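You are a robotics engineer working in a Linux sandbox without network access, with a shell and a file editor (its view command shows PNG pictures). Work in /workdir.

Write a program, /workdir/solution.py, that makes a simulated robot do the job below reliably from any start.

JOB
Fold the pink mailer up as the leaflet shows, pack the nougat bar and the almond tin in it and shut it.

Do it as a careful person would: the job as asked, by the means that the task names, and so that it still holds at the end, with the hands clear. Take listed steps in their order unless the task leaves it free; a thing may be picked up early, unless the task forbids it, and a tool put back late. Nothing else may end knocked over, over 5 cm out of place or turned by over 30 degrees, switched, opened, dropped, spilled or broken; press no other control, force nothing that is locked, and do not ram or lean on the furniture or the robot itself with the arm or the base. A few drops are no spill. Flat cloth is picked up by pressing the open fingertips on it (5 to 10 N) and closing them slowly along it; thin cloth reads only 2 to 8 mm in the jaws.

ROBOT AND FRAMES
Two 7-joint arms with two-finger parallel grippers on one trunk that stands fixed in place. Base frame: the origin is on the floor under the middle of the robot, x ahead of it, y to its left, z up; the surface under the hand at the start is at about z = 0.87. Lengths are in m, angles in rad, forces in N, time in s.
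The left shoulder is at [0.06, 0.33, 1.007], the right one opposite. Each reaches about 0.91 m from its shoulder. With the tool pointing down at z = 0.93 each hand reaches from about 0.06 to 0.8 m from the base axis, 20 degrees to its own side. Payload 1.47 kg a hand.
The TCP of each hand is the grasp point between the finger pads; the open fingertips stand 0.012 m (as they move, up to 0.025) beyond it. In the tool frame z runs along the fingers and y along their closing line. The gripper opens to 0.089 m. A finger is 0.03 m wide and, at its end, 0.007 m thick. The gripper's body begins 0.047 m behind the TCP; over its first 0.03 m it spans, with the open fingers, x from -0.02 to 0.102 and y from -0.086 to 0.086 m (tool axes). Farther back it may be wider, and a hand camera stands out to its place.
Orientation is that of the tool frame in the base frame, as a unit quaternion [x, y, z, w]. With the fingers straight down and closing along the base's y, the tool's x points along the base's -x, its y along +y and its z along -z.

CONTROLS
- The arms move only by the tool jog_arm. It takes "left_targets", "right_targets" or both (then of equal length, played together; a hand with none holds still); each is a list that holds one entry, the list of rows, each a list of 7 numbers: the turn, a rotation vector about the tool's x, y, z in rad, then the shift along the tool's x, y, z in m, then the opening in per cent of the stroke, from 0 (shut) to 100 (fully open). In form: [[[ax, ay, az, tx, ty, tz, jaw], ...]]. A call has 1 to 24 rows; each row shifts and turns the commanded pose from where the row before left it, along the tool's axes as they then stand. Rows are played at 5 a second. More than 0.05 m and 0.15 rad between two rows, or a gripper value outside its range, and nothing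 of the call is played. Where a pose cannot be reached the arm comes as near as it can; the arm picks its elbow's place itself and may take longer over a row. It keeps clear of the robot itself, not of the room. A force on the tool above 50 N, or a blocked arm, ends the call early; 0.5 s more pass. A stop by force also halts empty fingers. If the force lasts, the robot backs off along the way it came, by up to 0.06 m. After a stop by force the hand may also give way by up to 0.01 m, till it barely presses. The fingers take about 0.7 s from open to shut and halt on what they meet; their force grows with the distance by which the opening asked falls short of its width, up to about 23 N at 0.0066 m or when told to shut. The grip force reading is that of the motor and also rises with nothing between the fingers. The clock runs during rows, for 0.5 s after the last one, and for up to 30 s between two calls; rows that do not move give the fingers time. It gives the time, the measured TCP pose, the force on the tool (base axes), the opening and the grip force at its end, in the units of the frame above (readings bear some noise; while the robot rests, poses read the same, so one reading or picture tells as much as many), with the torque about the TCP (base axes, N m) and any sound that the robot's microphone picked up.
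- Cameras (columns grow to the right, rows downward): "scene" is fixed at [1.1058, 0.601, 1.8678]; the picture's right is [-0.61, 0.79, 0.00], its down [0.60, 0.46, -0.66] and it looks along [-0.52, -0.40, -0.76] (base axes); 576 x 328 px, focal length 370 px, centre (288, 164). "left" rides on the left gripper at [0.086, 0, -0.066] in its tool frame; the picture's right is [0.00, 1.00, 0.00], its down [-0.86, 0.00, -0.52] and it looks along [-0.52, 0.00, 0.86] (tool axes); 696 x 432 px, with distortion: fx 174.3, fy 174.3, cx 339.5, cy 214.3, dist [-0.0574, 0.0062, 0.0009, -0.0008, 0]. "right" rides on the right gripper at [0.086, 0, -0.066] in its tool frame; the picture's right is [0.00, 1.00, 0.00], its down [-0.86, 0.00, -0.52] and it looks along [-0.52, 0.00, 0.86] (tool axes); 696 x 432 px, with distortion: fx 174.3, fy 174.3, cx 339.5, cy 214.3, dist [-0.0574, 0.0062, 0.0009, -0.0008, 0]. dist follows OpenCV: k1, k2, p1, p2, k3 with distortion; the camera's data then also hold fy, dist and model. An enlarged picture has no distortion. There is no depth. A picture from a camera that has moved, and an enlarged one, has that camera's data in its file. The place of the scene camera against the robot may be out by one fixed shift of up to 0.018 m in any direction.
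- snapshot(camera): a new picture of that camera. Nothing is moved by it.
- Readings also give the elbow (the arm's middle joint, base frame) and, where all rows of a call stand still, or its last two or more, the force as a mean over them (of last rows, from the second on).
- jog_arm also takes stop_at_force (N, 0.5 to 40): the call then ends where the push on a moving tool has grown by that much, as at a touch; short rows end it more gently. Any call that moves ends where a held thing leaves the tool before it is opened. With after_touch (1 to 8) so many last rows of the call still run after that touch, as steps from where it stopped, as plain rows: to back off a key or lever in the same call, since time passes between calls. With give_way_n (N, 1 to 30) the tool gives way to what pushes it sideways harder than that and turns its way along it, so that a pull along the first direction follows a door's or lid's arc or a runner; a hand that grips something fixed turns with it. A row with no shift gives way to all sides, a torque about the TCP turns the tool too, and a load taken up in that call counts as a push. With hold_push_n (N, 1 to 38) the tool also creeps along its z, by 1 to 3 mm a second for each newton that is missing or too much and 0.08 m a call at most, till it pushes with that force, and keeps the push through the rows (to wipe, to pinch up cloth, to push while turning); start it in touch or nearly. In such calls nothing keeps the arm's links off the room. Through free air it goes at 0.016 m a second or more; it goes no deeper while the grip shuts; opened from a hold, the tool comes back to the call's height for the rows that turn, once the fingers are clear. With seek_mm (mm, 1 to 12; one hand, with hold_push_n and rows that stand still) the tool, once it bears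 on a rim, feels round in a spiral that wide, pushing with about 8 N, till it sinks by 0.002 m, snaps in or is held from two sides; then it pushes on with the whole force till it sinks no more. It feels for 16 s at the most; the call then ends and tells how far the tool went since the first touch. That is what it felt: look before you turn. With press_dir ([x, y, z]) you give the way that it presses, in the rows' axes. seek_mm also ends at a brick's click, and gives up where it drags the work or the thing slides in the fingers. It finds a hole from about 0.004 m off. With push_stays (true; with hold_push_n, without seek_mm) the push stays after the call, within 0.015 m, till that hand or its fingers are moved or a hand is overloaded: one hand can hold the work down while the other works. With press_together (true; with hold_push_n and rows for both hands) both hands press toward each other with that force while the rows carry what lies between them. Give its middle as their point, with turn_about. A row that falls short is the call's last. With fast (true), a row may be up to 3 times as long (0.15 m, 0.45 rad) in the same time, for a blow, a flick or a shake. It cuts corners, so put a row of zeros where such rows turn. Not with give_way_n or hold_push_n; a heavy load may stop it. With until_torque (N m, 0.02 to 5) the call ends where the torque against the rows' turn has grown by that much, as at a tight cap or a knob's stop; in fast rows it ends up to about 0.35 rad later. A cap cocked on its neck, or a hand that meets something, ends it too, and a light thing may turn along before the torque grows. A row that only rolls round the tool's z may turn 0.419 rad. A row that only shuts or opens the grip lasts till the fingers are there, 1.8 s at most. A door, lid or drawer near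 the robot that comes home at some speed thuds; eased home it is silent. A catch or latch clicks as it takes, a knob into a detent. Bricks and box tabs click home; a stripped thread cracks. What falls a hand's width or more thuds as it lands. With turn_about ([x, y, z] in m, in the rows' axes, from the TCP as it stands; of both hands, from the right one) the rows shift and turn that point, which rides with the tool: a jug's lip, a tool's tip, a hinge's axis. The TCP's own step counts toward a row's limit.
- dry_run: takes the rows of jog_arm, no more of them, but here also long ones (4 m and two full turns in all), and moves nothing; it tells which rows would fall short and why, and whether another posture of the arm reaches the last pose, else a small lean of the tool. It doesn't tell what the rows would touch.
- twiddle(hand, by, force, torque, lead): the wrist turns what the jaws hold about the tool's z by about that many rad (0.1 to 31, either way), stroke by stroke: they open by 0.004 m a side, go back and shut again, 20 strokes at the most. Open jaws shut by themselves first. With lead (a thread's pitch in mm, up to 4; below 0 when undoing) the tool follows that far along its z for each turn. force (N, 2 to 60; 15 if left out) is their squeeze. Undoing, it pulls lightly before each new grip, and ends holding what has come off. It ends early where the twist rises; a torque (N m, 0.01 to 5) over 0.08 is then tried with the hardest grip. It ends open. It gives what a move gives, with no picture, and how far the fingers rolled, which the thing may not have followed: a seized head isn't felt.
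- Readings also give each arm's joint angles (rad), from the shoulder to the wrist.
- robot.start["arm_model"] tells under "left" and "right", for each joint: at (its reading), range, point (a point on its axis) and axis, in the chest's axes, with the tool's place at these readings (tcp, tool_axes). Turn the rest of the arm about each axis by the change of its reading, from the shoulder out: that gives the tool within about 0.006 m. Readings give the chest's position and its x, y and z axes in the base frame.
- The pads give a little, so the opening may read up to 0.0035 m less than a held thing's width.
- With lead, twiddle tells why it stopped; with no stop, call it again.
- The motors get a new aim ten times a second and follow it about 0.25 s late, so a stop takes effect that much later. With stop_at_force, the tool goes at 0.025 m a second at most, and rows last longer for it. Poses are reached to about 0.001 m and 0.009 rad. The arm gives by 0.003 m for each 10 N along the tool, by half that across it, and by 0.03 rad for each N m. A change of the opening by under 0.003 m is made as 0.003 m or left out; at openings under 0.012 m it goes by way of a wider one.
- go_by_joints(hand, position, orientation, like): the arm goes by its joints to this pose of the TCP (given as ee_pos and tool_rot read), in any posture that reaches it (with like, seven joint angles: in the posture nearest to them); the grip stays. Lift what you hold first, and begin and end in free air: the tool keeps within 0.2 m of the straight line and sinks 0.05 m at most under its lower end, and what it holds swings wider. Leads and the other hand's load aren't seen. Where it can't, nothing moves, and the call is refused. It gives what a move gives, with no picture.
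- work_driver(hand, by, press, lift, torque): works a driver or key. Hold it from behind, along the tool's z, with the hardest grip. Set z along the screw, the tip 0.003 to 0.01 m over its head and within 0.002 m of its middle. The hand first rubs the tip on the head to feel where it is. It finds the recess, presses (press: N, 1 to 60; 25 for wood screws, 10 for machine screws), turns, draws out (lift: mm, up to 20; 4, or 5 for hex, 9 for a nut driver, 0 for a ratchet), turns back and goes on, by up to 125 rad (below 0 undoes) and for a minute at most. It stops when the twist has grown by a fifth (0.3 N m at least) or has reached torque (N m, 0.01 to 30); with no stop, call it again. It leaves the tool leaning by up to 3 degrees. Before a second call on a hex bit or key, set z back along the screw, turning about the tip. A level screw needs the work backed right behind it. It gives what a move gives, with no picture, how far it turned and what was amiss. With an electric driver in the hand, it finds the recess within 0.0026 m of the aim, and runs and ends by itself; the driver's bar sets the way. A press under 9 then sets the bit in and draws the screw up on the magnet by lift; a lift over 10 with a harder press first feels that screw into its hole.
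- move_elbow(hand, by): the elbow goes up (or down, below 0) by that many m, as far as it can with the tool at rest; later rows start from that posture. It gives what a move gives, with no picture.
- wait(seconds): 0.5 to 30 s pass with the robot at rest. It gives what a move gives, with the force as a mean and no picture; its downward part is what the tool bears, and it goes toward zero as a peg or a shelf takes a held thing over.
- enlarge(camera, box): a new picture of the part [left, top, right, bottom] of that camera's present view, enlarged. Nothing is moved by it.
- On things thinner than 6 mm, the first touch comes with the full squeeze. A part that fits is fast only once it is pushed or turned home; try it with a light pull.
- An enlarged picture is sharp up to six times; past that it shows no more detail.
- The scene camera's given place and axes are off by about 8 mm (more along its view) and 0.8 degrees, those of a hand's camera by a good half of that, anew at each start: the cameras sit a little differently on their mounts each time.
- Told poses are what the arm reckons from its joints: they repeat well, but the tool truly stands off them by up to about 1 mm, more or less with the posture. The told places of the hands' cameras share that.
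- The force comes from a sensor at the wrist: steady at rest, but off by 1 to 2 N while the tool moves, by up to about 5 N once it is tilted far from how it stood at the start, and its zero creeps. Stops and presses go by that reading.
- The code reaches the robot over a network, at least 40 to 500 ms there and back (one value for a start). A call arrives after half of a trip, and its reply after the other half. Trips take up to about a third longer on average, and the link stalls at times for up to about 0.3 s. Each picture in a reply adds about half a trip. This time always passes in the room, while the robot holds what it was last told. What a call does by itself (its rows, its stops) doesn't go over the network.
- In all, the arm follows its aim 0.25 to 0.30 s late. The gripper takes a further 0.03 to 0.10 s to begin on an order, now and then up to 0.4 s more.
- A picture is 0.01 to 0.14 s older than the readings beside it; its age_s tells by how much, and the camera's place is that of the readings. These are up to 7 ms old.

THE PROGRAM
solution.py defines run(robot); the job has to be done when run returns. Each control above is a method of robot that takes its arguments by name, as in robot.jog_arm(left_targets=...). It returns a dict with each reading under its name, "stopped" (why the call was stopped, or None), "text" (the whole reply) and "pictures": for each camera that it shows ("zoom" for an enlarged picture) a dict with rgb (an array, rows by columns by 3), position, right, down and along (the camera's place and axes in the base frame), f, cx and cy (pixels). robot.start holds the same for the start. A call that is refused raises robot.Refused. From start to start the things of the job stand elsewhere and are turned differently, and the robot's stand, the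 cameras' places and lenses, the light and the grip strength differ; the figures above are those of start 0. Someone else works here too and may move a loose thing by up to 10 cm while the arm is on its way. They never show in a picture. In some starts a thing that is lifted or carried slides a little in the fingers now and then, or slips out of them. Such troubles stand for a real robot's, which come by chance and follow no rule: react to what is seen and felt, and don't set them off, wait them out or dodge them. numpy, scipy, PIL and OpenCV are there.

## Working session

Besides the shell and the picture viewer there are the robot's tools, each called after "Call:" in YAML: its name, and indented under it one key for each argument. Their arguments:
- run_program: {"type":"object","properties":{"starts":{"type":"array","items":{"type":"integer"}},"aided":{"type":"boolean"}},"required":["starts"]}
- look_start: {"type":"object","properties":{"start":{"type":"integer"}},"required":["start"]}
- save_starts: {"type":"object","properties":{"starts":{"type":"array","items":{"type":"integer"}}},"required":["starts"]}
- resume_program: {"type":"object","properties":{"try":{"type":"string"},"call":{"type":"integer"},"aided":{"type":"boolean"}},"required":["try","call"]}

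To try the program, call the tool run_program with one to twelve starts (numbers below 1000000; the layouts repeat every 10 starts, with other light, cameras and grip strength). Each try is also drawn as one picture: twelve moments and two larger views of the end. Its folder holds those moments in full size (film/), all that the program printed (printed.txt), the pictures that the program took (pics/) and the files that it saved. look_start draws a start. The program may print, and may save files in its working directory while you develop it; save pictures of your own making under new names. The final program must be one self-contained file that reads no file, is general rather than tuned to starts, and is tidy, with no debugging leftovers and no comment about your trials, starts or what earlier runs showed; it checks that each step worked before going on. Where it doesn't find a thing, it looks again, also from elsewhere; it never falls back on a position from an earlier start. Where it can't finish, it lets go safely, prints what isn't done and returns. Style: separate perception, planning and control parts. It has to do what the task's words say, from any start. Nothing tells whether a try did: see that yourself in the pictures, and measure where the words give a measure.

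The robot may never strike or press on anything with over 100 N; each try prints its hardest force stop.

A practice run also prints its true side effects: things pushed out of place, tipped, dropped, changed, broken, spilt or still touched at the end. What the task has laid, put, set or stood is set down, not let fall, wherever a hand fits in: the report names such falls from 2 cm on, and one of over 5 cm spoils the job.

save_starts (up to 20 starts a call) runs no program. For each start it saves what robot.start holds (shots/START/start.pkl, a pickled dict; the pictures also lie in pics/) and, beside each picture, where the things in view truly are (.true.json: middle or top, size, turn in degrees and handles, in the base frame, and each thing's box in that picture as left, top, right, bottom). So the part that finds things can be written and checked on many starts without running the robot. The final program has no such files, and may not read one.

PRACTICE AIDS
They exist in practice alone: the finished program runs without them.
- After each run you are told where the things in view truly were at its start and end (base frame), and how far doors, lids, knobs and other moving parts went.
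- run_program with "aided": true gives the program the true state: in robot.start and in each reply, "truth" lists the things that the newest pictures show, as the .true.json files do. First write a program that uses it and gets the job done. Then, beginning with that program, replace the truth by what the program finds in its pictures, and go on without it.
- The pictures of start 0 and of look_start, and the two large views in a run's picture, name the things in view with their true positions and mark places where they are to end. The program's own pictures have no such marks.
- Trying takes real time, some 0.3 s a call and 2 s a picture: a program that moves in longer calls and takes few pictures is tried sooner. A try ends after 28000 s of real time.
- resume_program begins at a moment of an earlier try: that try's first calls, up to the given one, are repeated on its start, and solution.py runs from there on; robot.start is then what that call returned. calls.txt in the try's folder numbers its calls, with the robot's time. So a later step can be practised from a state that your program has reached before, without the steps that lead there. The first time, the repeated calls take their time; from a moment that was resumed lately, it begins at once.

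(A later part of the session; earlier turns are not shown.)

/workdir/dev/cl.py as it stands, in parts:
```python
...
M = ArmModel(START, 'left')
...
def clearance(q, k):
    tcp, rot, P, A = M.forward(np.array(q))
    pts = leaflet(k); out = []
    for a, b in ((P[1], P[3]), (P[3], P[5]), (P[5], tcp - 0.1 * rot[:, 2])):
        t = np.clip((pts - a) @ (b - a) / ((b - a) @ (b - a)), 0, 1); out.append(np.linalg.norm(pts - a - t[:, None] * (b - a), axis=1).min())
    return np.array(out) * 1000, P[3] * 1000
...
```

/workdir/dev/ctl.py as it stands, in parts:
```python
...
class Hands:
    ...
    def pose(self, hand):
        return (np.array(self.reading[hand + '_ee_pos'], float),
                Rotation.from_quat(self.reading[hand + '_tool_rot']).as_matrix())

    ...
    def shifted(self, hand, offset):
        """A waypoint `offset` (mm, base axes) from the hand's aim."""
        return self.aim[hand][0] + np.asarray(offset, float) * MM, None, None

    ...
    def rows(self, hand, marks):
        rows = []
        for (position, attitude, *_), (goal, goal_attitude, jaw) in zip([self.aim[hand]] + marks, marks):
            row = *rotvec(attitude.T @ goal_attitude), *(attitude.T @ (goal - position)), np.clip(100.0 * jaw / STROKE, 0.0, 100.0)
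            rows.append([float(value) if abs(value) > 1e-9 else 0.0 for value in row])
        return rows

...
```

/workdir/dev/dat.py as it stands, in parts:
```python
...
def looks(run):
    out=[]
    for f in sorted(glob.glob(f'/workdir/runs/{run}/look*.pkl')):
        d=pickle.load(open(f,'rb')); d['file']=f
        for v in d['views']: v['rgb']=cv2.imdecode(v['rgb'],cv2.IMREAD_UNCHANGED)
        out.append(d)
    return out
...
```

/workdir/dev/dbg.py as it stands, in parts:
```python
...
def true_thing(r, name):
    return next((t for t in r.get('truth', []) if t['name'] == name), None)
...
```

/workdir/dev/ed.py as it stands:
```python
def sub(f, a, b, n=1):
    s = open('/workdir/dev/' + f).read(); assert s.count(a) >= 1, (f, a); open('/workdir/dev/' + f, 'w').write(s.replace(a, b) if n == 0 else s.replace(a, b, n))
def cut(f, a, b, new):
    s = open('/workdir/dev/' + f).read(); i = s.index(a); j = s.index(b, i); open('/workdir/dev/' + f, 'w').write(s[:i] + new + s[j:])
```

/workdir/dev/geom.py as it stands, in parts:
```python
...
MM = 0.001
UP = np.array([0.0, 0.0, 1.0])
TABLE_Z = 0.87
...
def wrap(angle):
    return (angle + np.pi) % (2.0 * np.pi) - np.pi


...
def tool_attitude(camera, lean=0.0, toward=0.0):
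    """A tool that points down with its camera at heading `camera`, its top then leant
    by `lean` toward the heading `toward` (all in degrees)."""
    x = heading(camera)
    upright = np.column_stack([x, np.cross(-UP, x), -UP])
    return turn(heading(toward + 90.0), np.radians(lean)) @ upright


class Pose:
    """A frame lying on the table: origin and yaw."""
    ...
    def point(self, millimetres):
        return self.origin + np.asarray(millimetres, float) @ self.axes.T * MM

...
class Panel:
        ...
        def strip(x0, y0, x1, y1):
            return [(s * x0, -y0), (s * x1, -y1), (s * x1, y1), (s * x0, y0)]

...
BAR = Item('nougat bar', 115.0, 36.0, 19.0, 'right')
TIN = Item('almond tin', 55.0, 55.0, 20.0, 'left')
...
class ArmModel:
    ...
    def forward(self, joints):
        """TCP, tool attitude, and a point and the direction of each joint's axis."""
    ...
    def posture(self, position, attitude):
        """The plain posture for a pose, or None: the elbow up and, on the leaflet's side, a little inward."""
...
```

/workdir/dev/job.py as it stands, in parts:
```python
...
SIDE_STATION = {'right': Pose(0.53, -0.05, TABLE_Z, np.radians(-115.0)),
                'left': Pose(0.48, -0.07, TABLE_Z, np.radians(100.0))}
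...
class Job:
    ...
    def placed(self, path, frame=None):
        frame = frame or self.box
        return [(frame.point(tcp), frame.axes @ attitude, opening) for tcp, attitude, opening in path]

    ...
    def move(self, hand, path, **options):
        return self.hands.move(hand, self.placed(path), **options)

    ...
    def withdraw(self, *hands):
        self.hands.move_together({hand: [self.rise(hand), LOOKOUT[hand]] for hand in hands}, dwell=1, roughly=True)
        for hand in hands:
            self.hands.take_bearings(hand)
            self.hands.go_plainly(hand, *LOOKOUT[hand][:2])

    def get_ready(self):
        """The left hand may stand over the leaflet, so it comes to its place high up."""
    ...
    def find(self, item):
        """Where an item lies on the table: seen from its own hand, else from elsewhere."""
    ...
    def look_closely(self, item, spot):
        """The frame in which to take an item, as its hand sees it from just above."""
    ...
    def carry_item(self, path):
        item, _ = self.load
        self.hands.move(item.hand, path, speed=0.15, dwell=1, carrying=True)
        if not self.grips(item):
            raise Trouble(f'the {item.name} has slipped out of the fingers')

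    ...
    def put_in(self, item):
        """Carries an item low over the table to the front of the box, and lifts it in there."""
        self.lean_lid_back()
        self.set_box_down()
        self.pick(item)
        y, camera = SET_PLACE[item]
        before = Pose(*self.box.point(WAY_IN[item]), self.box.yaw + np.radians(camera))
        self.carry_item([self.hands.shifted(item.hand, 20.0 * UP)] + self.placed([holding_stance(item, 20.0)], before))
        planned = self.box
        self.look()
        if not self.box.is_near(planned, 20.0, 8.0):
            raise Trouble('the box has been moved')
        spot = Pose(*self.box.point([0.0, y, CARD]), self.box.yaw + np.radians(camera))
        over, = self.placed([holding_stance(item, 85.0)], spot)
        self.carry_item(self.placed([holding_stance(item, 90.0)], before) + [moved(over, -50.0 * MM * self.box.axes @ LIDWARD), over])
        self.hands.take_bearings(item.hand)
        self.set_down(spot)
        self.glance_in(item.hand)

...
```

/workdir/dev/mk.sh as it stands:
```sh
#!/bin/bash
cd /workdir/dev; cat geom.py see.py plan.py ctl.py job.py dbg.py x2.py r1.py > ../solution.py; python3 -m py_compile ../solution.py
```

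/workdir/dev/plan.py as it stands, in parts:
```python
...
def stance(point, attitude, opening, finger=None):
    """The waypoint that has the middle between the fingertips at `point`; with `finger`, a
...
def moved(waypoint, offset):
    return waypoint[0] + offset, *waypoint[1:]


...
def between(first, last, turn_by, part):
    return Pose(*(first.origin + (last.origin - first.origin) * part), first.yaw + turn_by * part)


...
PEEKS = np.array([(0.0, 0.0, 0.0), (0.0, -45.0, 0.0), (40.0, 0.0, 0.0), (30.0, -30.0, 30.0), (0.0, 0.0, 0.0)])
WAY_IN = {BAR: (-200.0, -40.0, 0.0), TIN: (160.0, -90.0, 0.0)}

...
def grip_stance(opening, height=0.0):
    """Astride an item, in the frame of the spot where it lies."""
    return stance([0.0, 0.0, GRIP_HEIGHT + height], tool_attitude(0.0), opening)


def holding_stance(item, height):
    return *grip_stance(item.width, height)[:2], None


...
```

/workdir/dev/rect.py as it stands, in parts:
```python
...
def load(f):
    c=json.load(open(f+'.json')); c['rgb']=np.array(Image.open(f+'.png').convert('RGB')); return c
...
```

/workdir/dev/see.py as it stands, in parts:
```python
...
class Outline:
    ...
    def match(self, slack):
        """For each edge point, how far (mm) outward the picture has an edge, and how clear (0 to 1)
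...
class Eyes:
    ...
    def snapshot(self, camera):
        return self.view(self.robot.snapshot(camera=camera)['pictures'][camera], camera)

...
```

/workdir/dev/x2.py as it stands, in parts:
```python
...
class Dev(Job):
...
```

View /workdir/runs/054_start32/film.png

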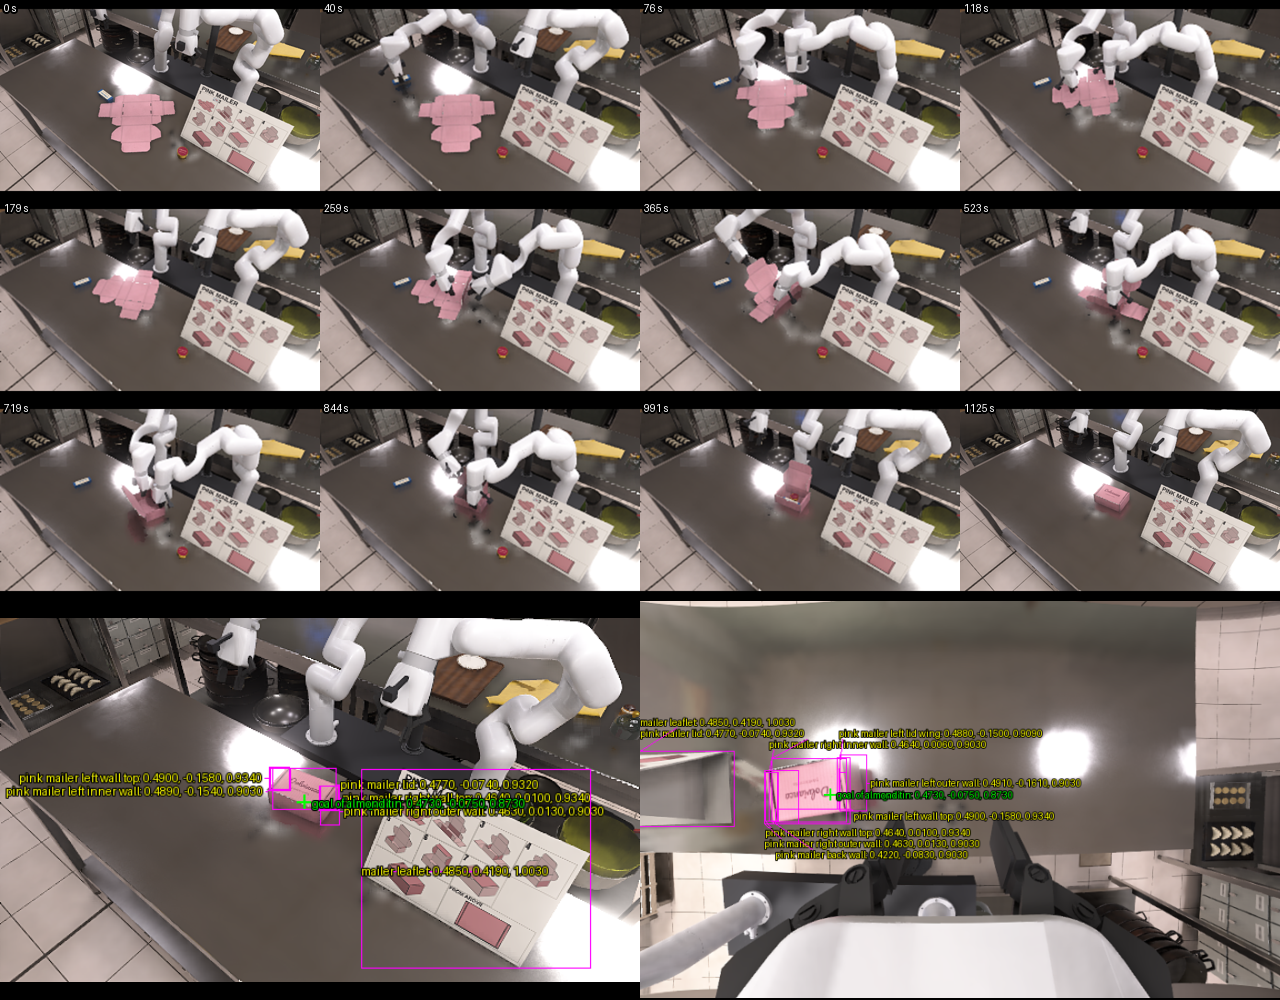

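```bash
cd /workdir/dev && cat cl.py; python3 cl.py ../runs/054_start32 95 | cut -c1-170; grep -n '!!' ../runs/054_start32/log.txt | cut -c1-200 | head; python3 - <<'EOF'
import pickle,glob
last=None
for f in sorted(glob.glob('/workdir/runs/054_start32/look*.pkl')):
    d=pickle.load(open(f,'rb')); t=d['known'].get('mailer leaflet')
    c=t and (tuple(t['centre']), t['yaw'])
    if c!=last: print(f[-10:], d['n'], c); last=c
EOF
```

```text
exec(open('lk.py').read())
import json
START = pickle.load(open('/workdir/shots/2/start.pkl', 'rb'))
M = ArmModel(START, 'left')
LEAF = {0:(.446,.559,84),1:(.418,.545,94),2:(.483,.416,91),3:(.455,.443,87),4:(.439,.618,88),5:(.422,.569,81),6:(.436,.475,88),7:(.412,.534,92),9:(.43,.594,93),'w':(.41,.42,92)}
def leaflet(k):
    x, y, a = LEAF[k]; u = heading(a); w = heading(a - 90)
    return np.array([np.array([x, y, 0]) + u * s + w * (-0.0965 + 0.193 * t) + UP * (1.135 - 0.265 * t) for s in np.linspace(-.21, .21, 22) for t in np.linspace(0, 1, 12)])
def clearance(q, k):
    tcp, rot, P, A = M.forward(np.array(q))
    pts = leaflet(k); out = []
    for a, b in ((P[1], P[3]), (P[3], P[5]), (P[5], tcp - 0.1 * rot[:, 2])):
        t = np.clip((pts - a) @ (b - a) / ((b - a) @ (b - a)), 0, 1); out.append(np.linalg.norm(pts - a - t[:, None] * (b - a), axis=1).min())
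    return np.array(out) * 1000, P[3] * 1000
if __name__ == '__main__':
    for n, where, h, q in pickle.load(open(f'/workdir/runs/{sys.argv[1]}/trace.pkl', 'rb')):
        if h == 'left':
            cs = {k: clearance(q, k)[0] for k in (1, 7, 2, 3)}
            if min(c.min() for c in cs.values()) < float(sys.argv[2]): print(n, where, np.degrees(q).round(), 'el', clearance(q, 1)[1].round(), {k: int(c.min()) for k, c in cs.items()})
358 pick:6<put_in:4 [ 25.  30. -25.  86.  13.  66.  -3.] el [ 239.  272. 1238.] {1: 100, 7: 98, 2: 73, 3: 80}
359 pick:7<put_in:4 [ 24.  32. -24.  89.  14.  61.  -3.] el [ 246.  269. 1232.] {1: 91, 7: 89, 2: 54, 3: 65}
360 pick:8<put_in:4 [ 24.  31. -24.  89.  14.  62.  -3.] el [ 244.  270. 1233.] {1: 92, 7: 90, 2: 58, 3: 68}
362 carry_item:2<put_in:7 [ 44.  15. -21. 107.   6.  58.  30.] el [ 162.  257. 1277.] {1: 161, 7: 153, 2: 71, 3: 93}
374 pin:10<crease_tuck:2 [ 47.  -1. -14. 122.  14.  49. 124.] el [ 102.  304. 1300.] {1: 176, 7: 166, 2: 93, 3: 109}
375 pin:11<crease_tuck:2 [ 47.   0. -14. 123.  16.  48. 122.] el [ 105.  301. 1300.] {1: 174, 7: 164, 2: 90, 3: 106}
32:  !! #234 lock_roll:5<roll_side:13 heard: click, click
37:  !! #271 lock_roll:5<roll_side:13 heard: click, click
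look01.pkl 11 ((0.483, 0.416, 1.003), 91.0)
look39.pkl 363 ((0.485, 0.419, 1.003), 91.0)
```

```bash
cd /workdir/dev && sed -i "s/9:(.43,.594,93)/8:(.501,.497,90),9:(.43,.594,93)/" cl.py && cat > cl2.py <<'EOF'
__name__='x'
exec(open('cl.py').read())
for d in sorted(glob.glob(f'/workdir/runs/{sys.argv[1]}_start*')):
    k = int(d.split('start')[1]) % 10; rows=[]
    for n, where, h, q in pickle.load(open(d + '/trace.pkl', 'rb')):
        if h == 'left': c,_ = clearance(q, k); rows.append((int(c.min()), n, where.split('<')[0], int(c.argmin()), np.degrees(q).round().astype(int)[:4].tolist()))
    print(d[-11:], [r for r in sorted(rows)[:3]])
EOF
python3 cl2.py 054; python3 cl2.py 047; grep -E "^#(35[5-9]|36[0-3]) " ../runs/054_start32/full.txt | cut -c1-200
```

```text
054_start30 [(85, 353, 'pick:7', 1, [22, 30, -34, 95]), (88, 354, 'pick:8', 1, [22, 29, -34, 94]), (97, 352, 'pick:6', 1, [22, 28, -35, 92])]
054_start31 [(70, 403, 'pick:7', 1, [27, 21, -41, 109]), (73, 404, 'pick:8', 1, [28, 20, -41, 109]), (86, 29, 'stroke:9', 1, [44, 1, -30, 128])]
054_start32 [(54, 359, 'pick:7', 1, [24, 32, -24, 89]), (58, 360, 'pick:8', 1, [24, 31, -24, 89]), (71, 362, 'carry_item:2', 1, [44, 15, -21, 107])]
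054_start33 [(64, 407, 'pick:7', 1, [25, 32, -24, 89]), (68, 408, 'pick:8', 1, [25, 31, -24, 89]), (69, 29, 'stroke:9', 1, [33, 39, -15, 75])]
054_start34 [(95, 374, 'pick:7', 1, [12, 42, -34, 77]), (96, 375, 'pick:8', 1, [12, 41, -34, 76]), (100, 373, 'pick:6', 1, [12, 40, -35, 73])]
054_start35 [(115, 372, 'pick:7', 1, [24, 27, -32, 98]), (116, 373, 'pick:8', 1, [24, 27, -32, 97]), (121, 371, 'pick:6', 1, [23, 25, -31, 95])]
054_start36 [(71, 406, 'pick:7', 1, [30, 20, -30, 107]), (75, 407, 'pick:8', 1, [30, 19, -30, 107]), (84, 29, 'stroke:9', 1, [49, 3, -24, 126])]
054_start37 [(75, 389, 'pick:7', 1, [29, 19, -36, 110]), (78, 390, 'pick:8', 1, [29, 18, -36, 109]), (92, 388, 'pick:6', 1, [27, 16, -34, 107])]
054_start38 [(52, 392, 'pick:13', 1, [22, 37, -21, 80]), (53, 389, 'pick:7', 1, [22, 37, -21, 80]), (55, 390, 'pick:8', 1, [22, 37, -21, 79])]
054_start39 [(82, 391, 'pick:7', 1, [20, 30, -36, 95]), (85, 392, 'pick:8', 1, [20, 30, -36, 94]), (95, 390, 'pick:6', 1, [21, 28, -37, 92])]
047_start20 [(81, 0, 'start', 2, [-20, -16, -24, 109]), (86, 353, 'pick:15', 1, [22, 30, -34, 94]), (88, 354, 'pick:16', 1, [22, 30, -34, 94])]
047_start21 [(70, 412, 'pick:15', 1, [27, 21, -40, 109]), (74, 413, 'pick:16', 1, [27, 20, -40, 109]), (88, 411, 'pick:14', 1, [28, 18, -41, 106])]
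047_start22 [(27, 160, 'raise_front_wall:12', 1, [56, 21, -37, 117]), (50, 161, 'raise_front_wall:13', 1, [57, 23, -35, 114]), (50, 167, 'step_away:1', 1, [58, 14, -37, 114])]
047_start23 [(56, 120, 'raise_front_wall:12', 1, [53, 25, -38, 111]), (65, 28, 'stroke:9', 1, [32, 41, -16, 73]), (65, 413, 'pick:15', 1, [24, 32, -23, 89])]
047_start24 [(95, 357, 'pick:15', 1, [12, 42, -34, 76]), (95, 358, 'pick:16', 1, [12, 42, -34, 75]), (99, 356, 'pick:14', 1, [12, 41, -35, 72])]
047_start26 [(72, 374, 'pick:15', 1, [30, 20, -29, 107]), (76, 375, 'pick:16', 1, [30, 19, -30, 107]), (84, 28, 'stroke:9', 1, [49, 1, -23, 128])]
047_start27 [(75, 379, 'pick:15', 1, [29, 19, -36, 109]), (78, 380, 'pick:16', 1, [29, 19, -36, 109]), (93, 378, 'pick:14', 1, [27, 16, -34, 107])]
047_start28 [(52, 374, 'pick:15', 1, [23, 38, -22, 78]), (55, 375, 'pick:16', 1, [23, 38, -22, 78]), (67, 373, 'pick:14', 1, [23, 37, -23, 75])]
#355 954s find:5<pick:3 snapshot  
#356 962s look_closely:5<pick:5  l tip=[ 309.3 -233.3  105.3] F=[0 0 0] op=81.2 el=124 q=23,28,-24,78,11,77,-1  
#357 962s look_closely:9<pick:5 enlarge  
#358 964s pick:6<put_in:4  l tip=[ 308.3 -236.4   40.4] F=[0 0 0] op=81.2 el=124 q=25,30,-25,86,13,66,-3  
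#359 967s pick:7<put_in:4  l tip=[ 307.9 -236.1    5.2] F=[0 0 0] op=81.2 el=123 q=24,32,-24,89,14,61,-3  
#360 969s pick:8<put_in:4  l tip=[ 307.8 -235.6    5.6] F=[ 0  0 -1] op=54.2 el=123 q=24,31,-24,89,14,62,-3  
#361 969s pick:9<put_in:4 snapshot  
#362 972s carry_item:2<put_in:7  l tip=[159.9 -89.6  24.5] F=[ 0  0 -1] op=54.2 el=128 q=44,15,-21,107,6,58,30  
#363 972s look:6<put_in:9 enlarge  
#363 L39 r moved=[-1.2 -0. ],-0 err=[-1.  -0.8],-0.2 cov=0.71 
```

```bash
cd /workdir/dev && cat > t8.py <<'EOF'
__name__='x'
exec(open('cl.py').read())
TINS={0:(.64,.388),1:(.583,.416),2:(.66,.272),3:(.658,.26),4:(.689,.443),5:(.632,.357),6:(.597,.3),7:(.587,.368),8:(.688,.252),9:(.635,.418)}
def cl(k, att, ein):
    tcp,_,_ = stance([0,0,5.], att, 81.)
    M.elbow_in = ein
    q = M.posture(np.array([*TINS[k], .87]) + tcp*MM, att)
    if q is None: return None
    c, el = clearance(q,k); return f'{c[1]:.0f}/{c[2]:.0f}({np.degrees(q[2]):.0f})'
for k in TINS:
    print(k, [cl(k, tool_attitude(0.), e) for e in (-0.3, 0., 0.3, 0.6, 0.9, 1.2)])
print('lean toward 0 (away)')
for k in TINS:
    print(k, [cl(k, tool_attitude(0., l, 0.), 0.) for l in (-10, 0, 5, 10, 15)])
print('lean toward -90')
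for k in TINS:
    print(k, [cl(k, tool_attitude(-90., l, -90.), e) for l in (10, 20) for e in (0., .4, .8)])
q=np.radians([24,32,-24,89,14,61,-3]); print(M.forward(q)[2].round(3).tolist())
EOF
python3 t8.py
```

```text
0 ['75/163(15)', '77/163(-0)', '79/163(-15)', '84/163(-29)', '91/163(-41)', '98/163(-50)']
1 ['71/119(16)', '72/119(-0)', '71/119(-16)', '71/119(-32)', '70/119(-45)', '67/119(-56)']
2 ['58/134(14)', '58/134(-0)', '56/134(-14)', '53/134(-28)', '50/134(-39)', '45/134(-48)']
3 ['68/164(14)', '68/164(-0)', '67/164(-14)', '64/164(-28)', '59/164(-39)', '55/164(-48)']
4 ['58/200(13)', '66/200(-0)', '77/200(-13)', '88/200(-25)', '99/200(-36)', '109/200(-45)']
5 ['90/188(15)', '96/188(-0)', '104/188(-15)', '113/188(-29)', '123/188(-42)', '133/188(-51)']
6 ['73/128(16)', '74/128(-0)', '74/128(-16)', '72/128(-32)', '69/128(-45)', '67/128(-55)']
7 ['76/130(16)', '77/130(-0)', '76/130(-16)', '76/130(-32)', '75/130(-46)', '76/130(-56)']
8 ['48/149(13)', '48/149(-0)', '50/149(-13)', '55/149(-26)', '62/149(-36)', '69/149(-46)']
9 ['70/151(15)', '72/151(-0)', '74/151(-15)', '79/151(-29)', '86/151(-41)', '93/151(-50)']
lean toward 0 (away)
0 ['68/144(0)', '77/163(-0)', '76/171(-0)', '69/179(-0)', '56/185(-0)']
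1 ['51/99(0)', '72/119(-0)', '77/127(-0)', '80/134(-0)', '77/141(-0)']
2 ['47/114(-0)', '58/134(-0)', '57/142(0)', '49/149(0)', '32/156(0)']
3 ['61/144(-0)', '68/164(-0)', '65/172(0)', '55/180(0)', '36/186(1)']
4 ['70/181(1)', '66/200(-0)', '56/207(-0)', '41/215(-1)', '32/222(-1)']
5 ['87/169(0)', '96/188(-0)', '95/195(-0)', '89/202(-0)', '78/209(-0)']
6 ['54/107(-0)', '74/128(-0)', '79/136(0)', '80/144(0)', '77/150(0)']
7 ['57/109(0)', '77/130(-0)', '82/138(-0)', '84/145(-0)', '82/151(-0)']
8 ['43/126(-0)', '48/149(-0)', '41/156(0)', '25/163(0)', '13/169(1)']
9 ['59/131(0)', '72/151(-0)', '72/159(-0)', '67/166(-0)', '55/173(-1)']
lean toward -90
0 ['80/164(-2)', '88/164(-22)', '100/164(-39)', '86/163(-4)', '99/163(-25)', '115/163(-42)']
1 ['69/117(-1)', '68/117(-23)', '65/117(-43)', '66/113(-1)', '64/113(-24)', '66/113(-46)']
2 ['56/133(-2)', '52/133(-21)', '46/133(-38)', '49/130(-5)', '44/130(-24)', '36/130(-40)']
3 ['66/164(-2)', '63/164(-21)', '58/164(-38)', '61/162(-5)', '57/162(-24)', '61/162(-40)']
4 ['80/199(-3)', '98/199(-21)', '116/199(-36)', '95/197(-6)', '116/197(-24)', '135/197(-39)']
5 ['104/189(-2)', '118/189(-22)', '133/189(-40)', '113/188(-4)', '130/188(-25)', '149/188(-43)']
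6 ['74/128(-1)', '71/128(-23)', '69/128(-42)', '71/125(-2)', '70/125(-24)', '74/125(-44)']
7 ['76/128(-1)', '74/128(-23)', '76/128(-43)', '74/125(-1)', '76/125(-24)', '83/125(-45)']
8 ['52/154(-3)', '64/154(-20)', '77/154(-35)', '64/159(-6)', '81/159(-23)', '98/159(-38)']
9 ['75/149(-2)', '84/149(-22)', '96/149(-40)', '82/146(-4)', '95/146(-25)', '111/146(-43)']
[[0.06, 0.33, 1.007], [0.06, 0.33, 1.007], [0.202, 0.267, 1.255], [0.248, 0.27, 1.23], [0.586, 0.271, 1.136], [0.586, 0.271, 1.136], [0.663, 0.276, 1.04]]
```

```bash
cd /workdir/dev && cat > r1.py <<'EOF'
RESUME, CALL, STOP_AFTER = '', 0, None
def run(robot):
    e = Dev(robot); e.get_ready(); e.box = SIDE_STATION['left']
    def leaf(tag):
        r = e.robot.snapshot(camera='scene'); t = true_thing(r, 'mailer leaflet')
        print(tag, t and (t['centre'], t['yaw']), (e.hands.pose('left')[0] * 1000).round())
    leaf('start')
    item = TIN; spot = e.find(item); spot = e.look_closely(item, spot); leaf('close')
    for h in (35.0, 20.0, 10.0, 0.0):
        e.hands.move('left', e.placed([grip_stance(81.0, h)], spot), speed=0.05, dwell=2); leaf(h)
    e.hands.move('left', e.placed([grip_stance(item.width + gap) for gap in (8.0, -4.0)], spot), dwell=3); leaf('grip')
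    before = Pose(*e.box.point(WAY_IN[item]), e.box.yaw + np.radians(-90.0))
    e.hands.move('left', [e.hands.shifted('left', 20.0 * UP)]); leaf('up')
    for part in np.linspace(0, 1, 7)[1:]:
        e.hands.move('left', e.placed([holding_stance(item, 20.0)], between(spot, before, wrap(before.yaw - spot.yaw), part)), speed=0.15); leaf(round(part, 2))
EOF
./mk.sh
```

```text
(no output)
```

Call:
run_program:
  starts: [32]
  aided: true

```text
start 32: the program ran to its end; ended at 51 s after 36 calls; force stops 0; side effects: gift almonds is still touched; picture: runs/055_start32/film.png
truly, at the start (base frame, m): pink mailer middle [0.581, -0.102, 0.871], turned -49.0 degrees; nougat bar middle [0.625, -0.327, 0.879], turned -94.0 degrees; pink mailer inside top [0.584, -0.099, 0.873], turned -49.0 degrees; almond tin middle [0.66, 0.272, 0.88], turned 107.0 degrees; pink mailer left inner wall middle [0.458, 0.042, 0.871], turned to -0.0 degrees (shut 90.0, open 0.0); pink mailer left wall top middle [0.48, 0.016, 0.871], turned to -0.0 degrees (shut 90.0, open 0.0); pink mailer left outer wall middle [0.503, -0.011, 0.871], turned to 0.0 degrees (shut 90.0, open 0.0); pink mailer left front ear middle [0.444, -0.075, 0.871], turned to 0.0 degrees (shut 90.0, open 0.0); pink mailer left back ear middle [0.575, 0.038, 0.871], turned to 0.0 degrees (shut 90.0, open 0.0); pink mailer left lid wing middle [0.648, 0.088, 0.871], turned to 0.0 degrees (shut 90.0, open 0.0); pink mailer front wall middle [0.515, -0.159, 0.871], turned to -0.0 degrees (shut 90.0, open 0.0); pink mailer back wall middle [0.648, -0.044, 0.871], turned to -0.0 degrees (shut 90.0, open 0.0); mailer leaflet middle [0.483, 0.416, 1.003], turned 91.0 degrees
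truly, at the end (base frame, m): pink mailer middle [0.581, -0.102, 0.871], turned -49.0 degrees; nougat bar middle [0.625, -0.327, 0.879], turned -94.0 degrees; pink mailer inside top [0.584, -0.099, 0.873], turned -49.0 degrees; almond tin middle [0.549, 0.106, 0.903], turned 116.0 degrees; pink mailer left back ear middle [0.575, 0.038, 0.871], turned to 0.0 degrees (shut 90.0, open 0.0); pink mailer left inner wall middle [0.458, 0.042, 0.871], turned to -0.0 degrees (shut 90.0, open 0.0); pink mailer left wall top middle [0.48, 0.016, 0.871], turned to -0.0 degrees (shut 90.0, open 0.0); pink mailer left lid wing middle [0.648, 0.088, 0.871], turned to 0.0 degrees (shut 90.0, open 0.0); pink mailer left outer wall middle [0.503, -0.011, 0.871], turned to 0.0 degrees (shut 90.0, open 0.0); pink mailer back wall middle [0.648, -0.044, 0.871], turned to -0.0 degrees (shut 90.0, open 0.0); pink mailer lid middle [0.713, 0.012, 0.871], turned to 0.0 degrees (shut 90.0, open 0.0); pink mailer left front ear middle [0.444, -0.075, 0.871], turned to 0.0 degrees (shut 90.0, open 0.0); pink mailer tuck flap middle [0.776, 0.066, 0.871], turned to 0.0 degrees (shut 90.0, open 0.0); pink mailer front wall middle [0.515, -0.159, 0.871], turned to -0.0 degrees (shut 90.0, open 0.0); pink mailer right lid wing middle [0.779, -0.064, 0.871], turned to 0.0 degrees (shut 90.0, open 0.0); pink mailer right back ear middle [0.719, -0.129, 0.871], turned to -0.0 degrees (shut 90.0, open 0.0)
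truly, parts that move: pink mailer left inner wall turns from 90 (shut) to 0 (open) degrees: -0 at the start, -0 to -0 on the way, -0 at the end; pink mailer left wall top turns from 90 (shut) to 0 (open) degrees: -0 at the start, -0 to -0 on the way, -0 at the end; pink mailer left outer wall turns from 90 (shut) to 0 (open) degrees: 0 at the start, 0 to 0 on the way, 0 at the end; pink mailer left front ear turns from 90 (shut) to 0 (open) degrees: 0 at the start, 0 to 0 on the way, 0 at the end; pink mailer left back ear turns from 90 (shut) to 0 (open) degrees: 0 at the start, 0 to 0 on the way, 0 at the end; pink mailer left lid wing turns from 90 (shut) to 0 (open) degrees: 0 at the start, 0 to 0 on the way, 0 at the end; pink mailer front wall turns from 90 (shut) to 0 (open) degrees: -0 at the start, -0 to -0 on the way, -0 at the end; pink mailer back wall turns from 90 (shut) to 0 (open) degrees: -0 at the start, -0 to -0 on the way, -0 at the end
start ([0.483, 0.416, 1.003], 91.0) [ 381.  140. 1190.]
close ([0.483, 0.416, 1.003], 91.0) [645. 269. 990.]
35.0 ([0.483, 0.416, 1.003], 91.0) [651. 270. 926.]
20.0 ([0.483, 0.416, 1.003], 91.0) [650. 270. 911.]
10.0 ([0.483, 0.416, 1.003], 91.0) [651. 270. 901.]
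0.0 ([0.483, 0.416, 1.003], 91.0) [651. 270. 891.]
grip ([0.483, 0.416, 1.003], 91.0) [651. 270. 898.]
up ([0.483, 0.416, 1.003], 91.0) [650. 270. 918.]
0.17 ([0.483, 0.416, 1.003], 91.0) [632. 242. 918.]
0.33 ([0.483, 0.416, 1.003], 91.0) [614. 214. 917.]
0.5 ([0.483, 0.416, 1.003], 91.0) [595. 186. 917.]
0.67 ([0.483, 0.415, 1.003], 91.0) [577. 159. 917.]
0.83 ([0.483, 0.415, 1.003], 91.0) [559. 131. 917.]
1.0 None [540. 104. 916.]
```

```bash
cd /workdir/dev && cat > r1.py <<'EOF'
RESUME, CALL, STOP_AFTER = '', 0, None
def run(robot):
    e = Dev(robot); e.get_ready(); e.box = SIDE_STATION['left']
    def leaf(tag):
        r = e.robot.snapshot(camera='scene'); t = true_thing(r, 'mailer leaflet')
        print(tag, t and (t['centre'], t['yaw']), (e.hands.pose('left')[0] * 1000).round(), np.round(e.hands.reading['left_ft_force'], 1))
    item = TIN; spot = e.look_closely(item, e.find(item)); t = e.robot.known['almond tin']['centre']; spot = Pose(t[0], t[1], TABLE_Z, 0.0)
    e.hands.move('left', e.placed([grip_stance(81.0, 35.0), grip_stance(81.0, 0.0)], spot), speed=0.05, dwell=2); leaf('down')
    e.hands.move('left', e.placed([grip_stance(item.width + gap) for gap in (8.0, -4.0)], spot), dwell=3); leaf('grip')
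    before = Pose(*e.box.point(WAY_IN[item]), e.box.yaw + np.radians(-90.0)); via = Pose(0.65, 0.11, TABLE_Z, 0.0)
    e.hands.move('left', [e.hands.shifted('left', 6.0 * UP)]); leaf('up')
    for a, b in ((spot, via), (via, before)):
        for part in np.linspace(0, 1, 4)[1:]:
            e.hands.move('left', e.placed([holding_stance(item, 6.0)], between(a, b, wrap(b.yaw - a.yaw), part)), speed=0.15); leaf(round(part, 2))
    e.hands.move('left', e.placed([holding_stance(item, 6.0)], via), speed=0.15)
    e.withdraw('left'); leaf('end')
EOF
./mk.sh
```

```text
(no output)
```

Call:
run_program:
  starts: [32]
  aided: true

```text
start 32: the program ran to its end; ended at 49 s after 31 calls; force stops 0; side effects: gift almonds is still touched; picture: runs/056_start32/film.png
truly, at the start (base frame, m): pink mailer middle [0.581, -0.102, 0.871], turned -49.0 degrees; nougat bar middle [0.625, -0.327, 0.879], turned -94.0 degrees; pink mailer inside top [0.584, -0.099, 0.873], turned -49.0 degrees; almond tin middle [0.66, 0.272, 0.88], turned 107.0 degrees; pink mailer left inner wall middle [0.458, 0.042, 0.871], turned to -0.0 degrees (shut 90.0, open 0.0); pink mailer left wall top middle [0.48, 0.016, 0.871], turned to -0.0 degrees (shut 90.0, open 0.0); pink mailer left outer wall middle [0.503, -0.011, 0.871], turned to 0.0 degrees (shut 90.0, open 0.0); pink mailer left front ear middle [0.444, -0.075, 0.871], turned to 0.0 degrees (shut 90.0, open 0.0); pink mailer left back ear middle [0.575, 0.038, 0.871], turned to 0.0 degrees (shut 90.0, open 0.0); pink mailer left lid wing middle [0.648, 0.088, 0.871], turned to 0.0 degrees (shut 90.0, open 0.0); pink mailer front wall middle [0.515, -0.159, 0.871], turned to -0.0 degrees (shut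 90.0, open 0.0); pink mailer back wall middle [0.648, -0.044, 0.871], turned to -0.0 degrees (shut 90.0, open 0.0); mailer leaflet middle [0.483, 0.416, 1.003], turned 91.0 degrees
truly, at the end (base frame, m): pink mailer middle [0.581, -0.102, 0.871], turned -49.0 degrees; nougat bar middle [0.625, -0.327, 0.879], turned -94.0 degrees; pink mailer inside top [0.584, -0.099, 0.873], turned -49.0 degrees; almond tin middle [0.385, 0.139, 1.176], turned 105.0 degrees; pink mailer left inner wall middle [0.458, 0.042, 0.871], turned to -0.0 degrees (shut 90.0, open 0.0); pink mailer left wall top middle [0.48, 0.016, 0.871], turned to -0.0 degrees (shut 90.0, open 0.0); pink mailer right front ear middle [0.587, -0.242, 0.871], turned to 0.0 degrees (shut 90.0, open 0.0); pink mailer left outer wall middle [0.503, -0.011, 0.871], turned to 0.0 degrees (shut 90.0, open 0.0); pink mailer front wall middle [0.515, -0.159, 0.871], turned to -0.0 degrees (shut 90.0, open 0.0); mailer leaflet middle [0.483, 0.416, 1.003], turned 91.0 degrees; pink mailer left back ear middle [0.575, 0.038, 0.871], turned to 0.0 degrees (shut 90.0, open 0.0); pink mailer left front ear middle [0.444, -0.075, 0.871], turned to 0.0 degrees (shut 90.0, open 0.0); pink mailer right outer wall middle [0.66, -0.193, 0.871], turned to 0.0 degrees (shut 90.0, open 0.0); pink mailer right wall top middle [0.682, -0.219, 0.871], turned to -0.0 degrees (shut 90.0, open 0.0); pink mailer left lid wing middle [0.648, 0.088, 0.871], turned to 0.0 degrees (shut 90.0, open 0.0); pink mailer right inner wall middle [0.705, -0.245, 0.871], turned to -0.0 degrees (shut 90.0, open 0.0)
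truly, parts that move: pink mailer left inner wall turns from 90 (shut) to 0 (open) degrees: -0 at the start, -0 to -0 on the way, -0 at the end; pink mailer left wall top turns from 90 (shut) to 0 (open) degrees: -0 at the start, -0 to -0 on the way, -0 at the end; pink mailer left outer wall turns from 90 (shut) to 0 (open) degrees: 0 at the start, 0 to 0 on the way, 0 at the end; pink mailer left front ear turns from 90 (shut) to 0 (open) degrees: 0 at the start, 0 to 0 on the way, 0 at the end; pink mailer left back ear turns from 90 (shut) to 0 (open) degrees: 0 at the start, 0 to 0 on the way, 0 at the end; pink mailer left lid wing turns from 90 (shut) to 0 (open) degrees: 0 at the start, 0 to 0 on the way, 0 at the end; pink mailer front wall turns from 90 (shut) to 0 (open) degrees: -0 at the start, -0 to -0 on the way, -0 at the end; pink mailer back wall turns from 90 (shut) to 0 (open) degrees: -0 at the start, -0 to -0 on the way, -0 at the end
down ([0.483, 0.416, 1.003], 91.0) [660. 272. 890.] [ 0.1 -0.1 -0.3]
grip ([0.483, 0.416, 1.003], 91.0) [660. 272. 898.] [-0.3  0.2 -1. ]
up ([0.483, 0.416, 1.003], 91.0) [660. 272. 904.] [-0.1  0.1 -0.9]
0.33 ([0.483, 0.416, 1.003], 91.0) [657. 218. 903.] [-0.4  0.  -0.7]
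0.67 ([0.483, 0.416, 1.003], 91.0) [654. 164. 902.] [-0.4 -0.2 -0.7]
1.0 None [650. 110. 902.] [-0.2  0.2 -1. ]
0.33 None [613. 108. 903.] [-0.1 -0.2 -1. ]
0.67 None [577. 105. 902.] [-0.3 -0.1 -0.4]
1.0 None [541. 102. 903.] [-0.6 -0.6 -0.8]
end ([0.483, 0.416, 1.003], 91.0) [ 379.  140. 1189.] [-0.3 -0.3 -0.7]
```

```bash
cd /workdir/dev && python3 - <<'EOF'
from ed import *
sub('plan.py', "WAY_IN = {BAR: (-200.0, -40.0, 0.0), TIN: (160.0, -90.0, 0.0)}", "WAY_IN = {BAR: [(-200.0, -40.0, 0.0)], TIN: [(150.0, -195.0, 0.0), (160.0, -90.0, 0.0)]}")
sub('job.py', '''        """Carries an item low over the table to the front of the box, and lifts it in there."""''', '''        """Carries an item low over the table, round the leaflet, to the side of the box, and lifts it in there."""''')
sub('job.py', '''        before = Pose(*self.box.point(WAY_IN[item]), self.box.yaw + np.radians(camera))
        self.carry_item([self.hands.shifted(item.hand, 20.0 * UP)] + self.placed([holding_stance(item, 20.0)], before))
''', '''        way = [self.placed([holding_stance(item, 20.0)], Pose(*self.box.point(point), self.box.yaw + np.radians(camera)))[0]
               for point in WAY_IN[item]]
        self.carry_item([self.hands.shifted(item.hand, 20.0 * UP)] + way)
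''')
sub('job.py', "self.carry_item(self.placed([holding_stance(item, 90.0)], before) + [moved(over,", "self.carry_item([self.hands.shifted(item.hand, 70.0 * UP), moved(over,")
EOF
sed -n '/def put_in/,/def glance_in/p' job.py; cat > mg.py <<'EOF'
import sys,glob,re
for d in sorted(glob.glob(f'/workdir/runs/{sys.argv[1]}_start*')):
    L=open(d+'/log.txt').read(); F=open(d+'/full.txt').read()
    steps=re.split(r'^== #\d+ \d+s ', L, flags=re.M)[1:]; out=[]
    for s in steps:
        name=s.split('\n')[0]; looks=[l for l in s.split('\n') if re.match(r'#\d+ L\d+', l)]
        if not looks: continue
        last=looks[-1].split('cov=')[1]
        if 'slide' in name: out.append(f'strokes={len(looks)-1}')
        elif any(k in name for k in ('raise','ears','wing','tuck','swing','shut')): out.append(last[2:].strip())
    sq=len(re.findall('squeeze_roll:5', F)); lk=len(re.findall('lock_roll:5', F))
    fm=max((sum(int(x)**2 for x in m.split())**.5, ) for m in re.findall(r'F=\[([^\]]*)\]', F))[0]
    print(d[-2:], ' | '.join(out), f'sq={sq} lk={lk} Fmax={fm:.0f}')
EOF
python3 mg.py 054
```

```text
    def put_in(self, item):
        """Carries an item low over the table, round the leaflet, to the side of the box, and lifts it in there."""
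        self.lean_lid_back()
        self.set_box_down()
        self.pick(item)
        y, camera = SET_PLACE[item]
        way = [self.placed([holding_stance(item, 20.0)], Pose(*self.box.point(point), self.box.yaw + np.radians(camera)))[0]
               for point in WAY_IN[item]]
        self.carry_item([self.hands.shifted(item.hand, 20.0 * UP)] + way)
        planned = self.box
        self.look()
        if not self.box.is_near(planned, 20.0, 8.0):
            raise Trouble('the box has been moved')
        spot = Pose(*self.box.point([0.0, y, CARD]), self.box.yaw + np.radians(camera))
        over, = self.placed([holding_stance(item, 85.0)], spot)
        self.carry_item([self.hands.shifted(item.hand, 70.0 * UP), moved(over, -50.0 * MM * self.box.axes @ LIDWARD), over])
        self.hands.take_bearings(item.hand)
        self.set_down(spot)
        self.glance_in(item.hand)

    def glance_in(self, hand):
30 strokes=4 | 94 front=86/87 | 90 back=86/87 lid=-32/-32 tuck=25/18 | 95 back=80/79 RBE=90/92 RFE=91/92 | 92 back=76/74 LBE=88/87 LFE=92/93 | 91 RW=95/96 | 88 LW=96/96 | 81 lid=-30/-33 tuck=65/67 | 72 lid=29/27 | 96 lid=94/91 tuck=89/88 sq=6 lk=4 Fmax=34
31 strokes=8 | 95 front=88/87 | 90 back=88/87 lid=-34/-33 tuck=26/18 | 95 back=80/79 RBE=92/94 RFE=92/92 | 91 back=74/73 LBE=86/86 LFE=96/96 | 90 RW=94/98 | 82 LW=95/95 | 85 lid=-30/-32 tuck=66/67 | 69 lid=29/26 | 94 lid=94/91 tuck=89/88 sq=4 lk=5 Fmax=42
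32 strokes=5 | 95 front=86/86 | 89 back=87/87 lid=-33/-33 tuck=26/18 | 94 back=80/78 RBE=91/93 RFE=91/93 | 89 back=75/73 LBE=89/90 LFE=92/95 | 92 RW=92/95 | 79 LW=95/95 | 75 lid=-31/-33 tuck=66/67 | 66 lid=29/26 | 92 lid=94/91 tuck=89/88 sq=4 lk=5 Fmax=38
33 strokes=9 | 82 front=86/87 | 86 back=88/88 lid=-33/-34 | 90 back=80/80 RBE=91/94 RFE=91/94 | 86 back=76/74 LBE=91/91 LFE=94/94 | 91 RW=96/98 | 82 LW=96/97 | 75 lid=-31/-32 tuck=67/67 | 71 lid=28/25 | 91 lid=93/91 tuck=89/88 sq=4 lk=4 Fmax=36
34 strokes=6 | 95 front=87/86 | 90 back=87/87 lid=-31/-33 tuck=26/18 | 95 back=79/79 RBE=91/92 RFE=93/92 | 92 back=76/75 LBE=89/88 LFE=93/94 | 91 RW=92/94 | 84 LW=95/96 | 83 lid=-30/-32 tuck=65/67 | 73 lid=28/25 | 95 lid=95/91 tuck=89/88 sq=5 lk=4 Fmax=34
35 strokes=6 | 94 front=85/86 | 89 back=88/88 lid=-34/-33 tuck=27/18 | 96 back=80/79 RBE=91/92 RFE=93/93 | 90 back=75/73 LBE=89/89 LFE=93/94 | 92 RW=95/96 | 84 LW=97/98 | 78 lid=-31/-32 tuck=66/66 | 58 lid=28/26 | 92 lid=94/91 tuck=89/88 sq=6 lk=4 Fmax=35
36 strokes=10 | 94 front=85/85 | 91 back=87/87 lid=-33/-34 tuck=26/18 | 95 back=80/79 RBE=91/92 RFE=93/93 | 92 back=75/74 LBE=88/88 LFE=92/93 | 92 RW=93/94 | 85 LW=97/97 | 80 lid=-31/-32 tuck=66/66 | 66 lid=28/24 | 93 lid=94/91 tuck=89/88 sq=6 lk=6 Fmax=43
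37 strokes=8 | 95 front=86/86 | 91 back=88/87 lid=-37/-33 | 96 back=79/79 RBE=93/93 RFE=93/92 | 94 back=74/74 LBE=90/90 LFE=92/93 | 91 RW=91/91 | 89 LW=92/92 | 83 lid=-32/-33 tuck=67/67 | 72 lid=28/24 | 94 lid=94/91 tuck=89/88 sq=6 lk=4 Fmax=36
38 strokes=8 | 96 front=86/86 | 91 back=86/86 lid=-30/-30 tuck=26/17 | 96 back=78/77 RBE=89/91 RFE=93/94 | 92 back=74/74 LBE=87/87 LFE=93/94 | 90 RW=94/95 | 81 LW=94/94 | 80 lid=-32/-34 tuck=66/67 | 71 lid=31/27 | 94 lid=95/91 tuck=89/88 sq=6 lk=4 Fmax=34
39 strokes=8 | 95 front=86/86 | 82 back=89/88 lid=-35/-33 | 94 back=80/79 RBE=90/91 RFE=93/93 | 92 back=76/75 LBE=89/88 LFE=93/94 | 91 RW=93/95 | 83 LW=96/96 | 81 lid=-30/-32 tuck=66/66 | 71 lid=29/26 | 93 lid=94/91 tuck=89/88 sq=3 lk=4 Fmax=36
```

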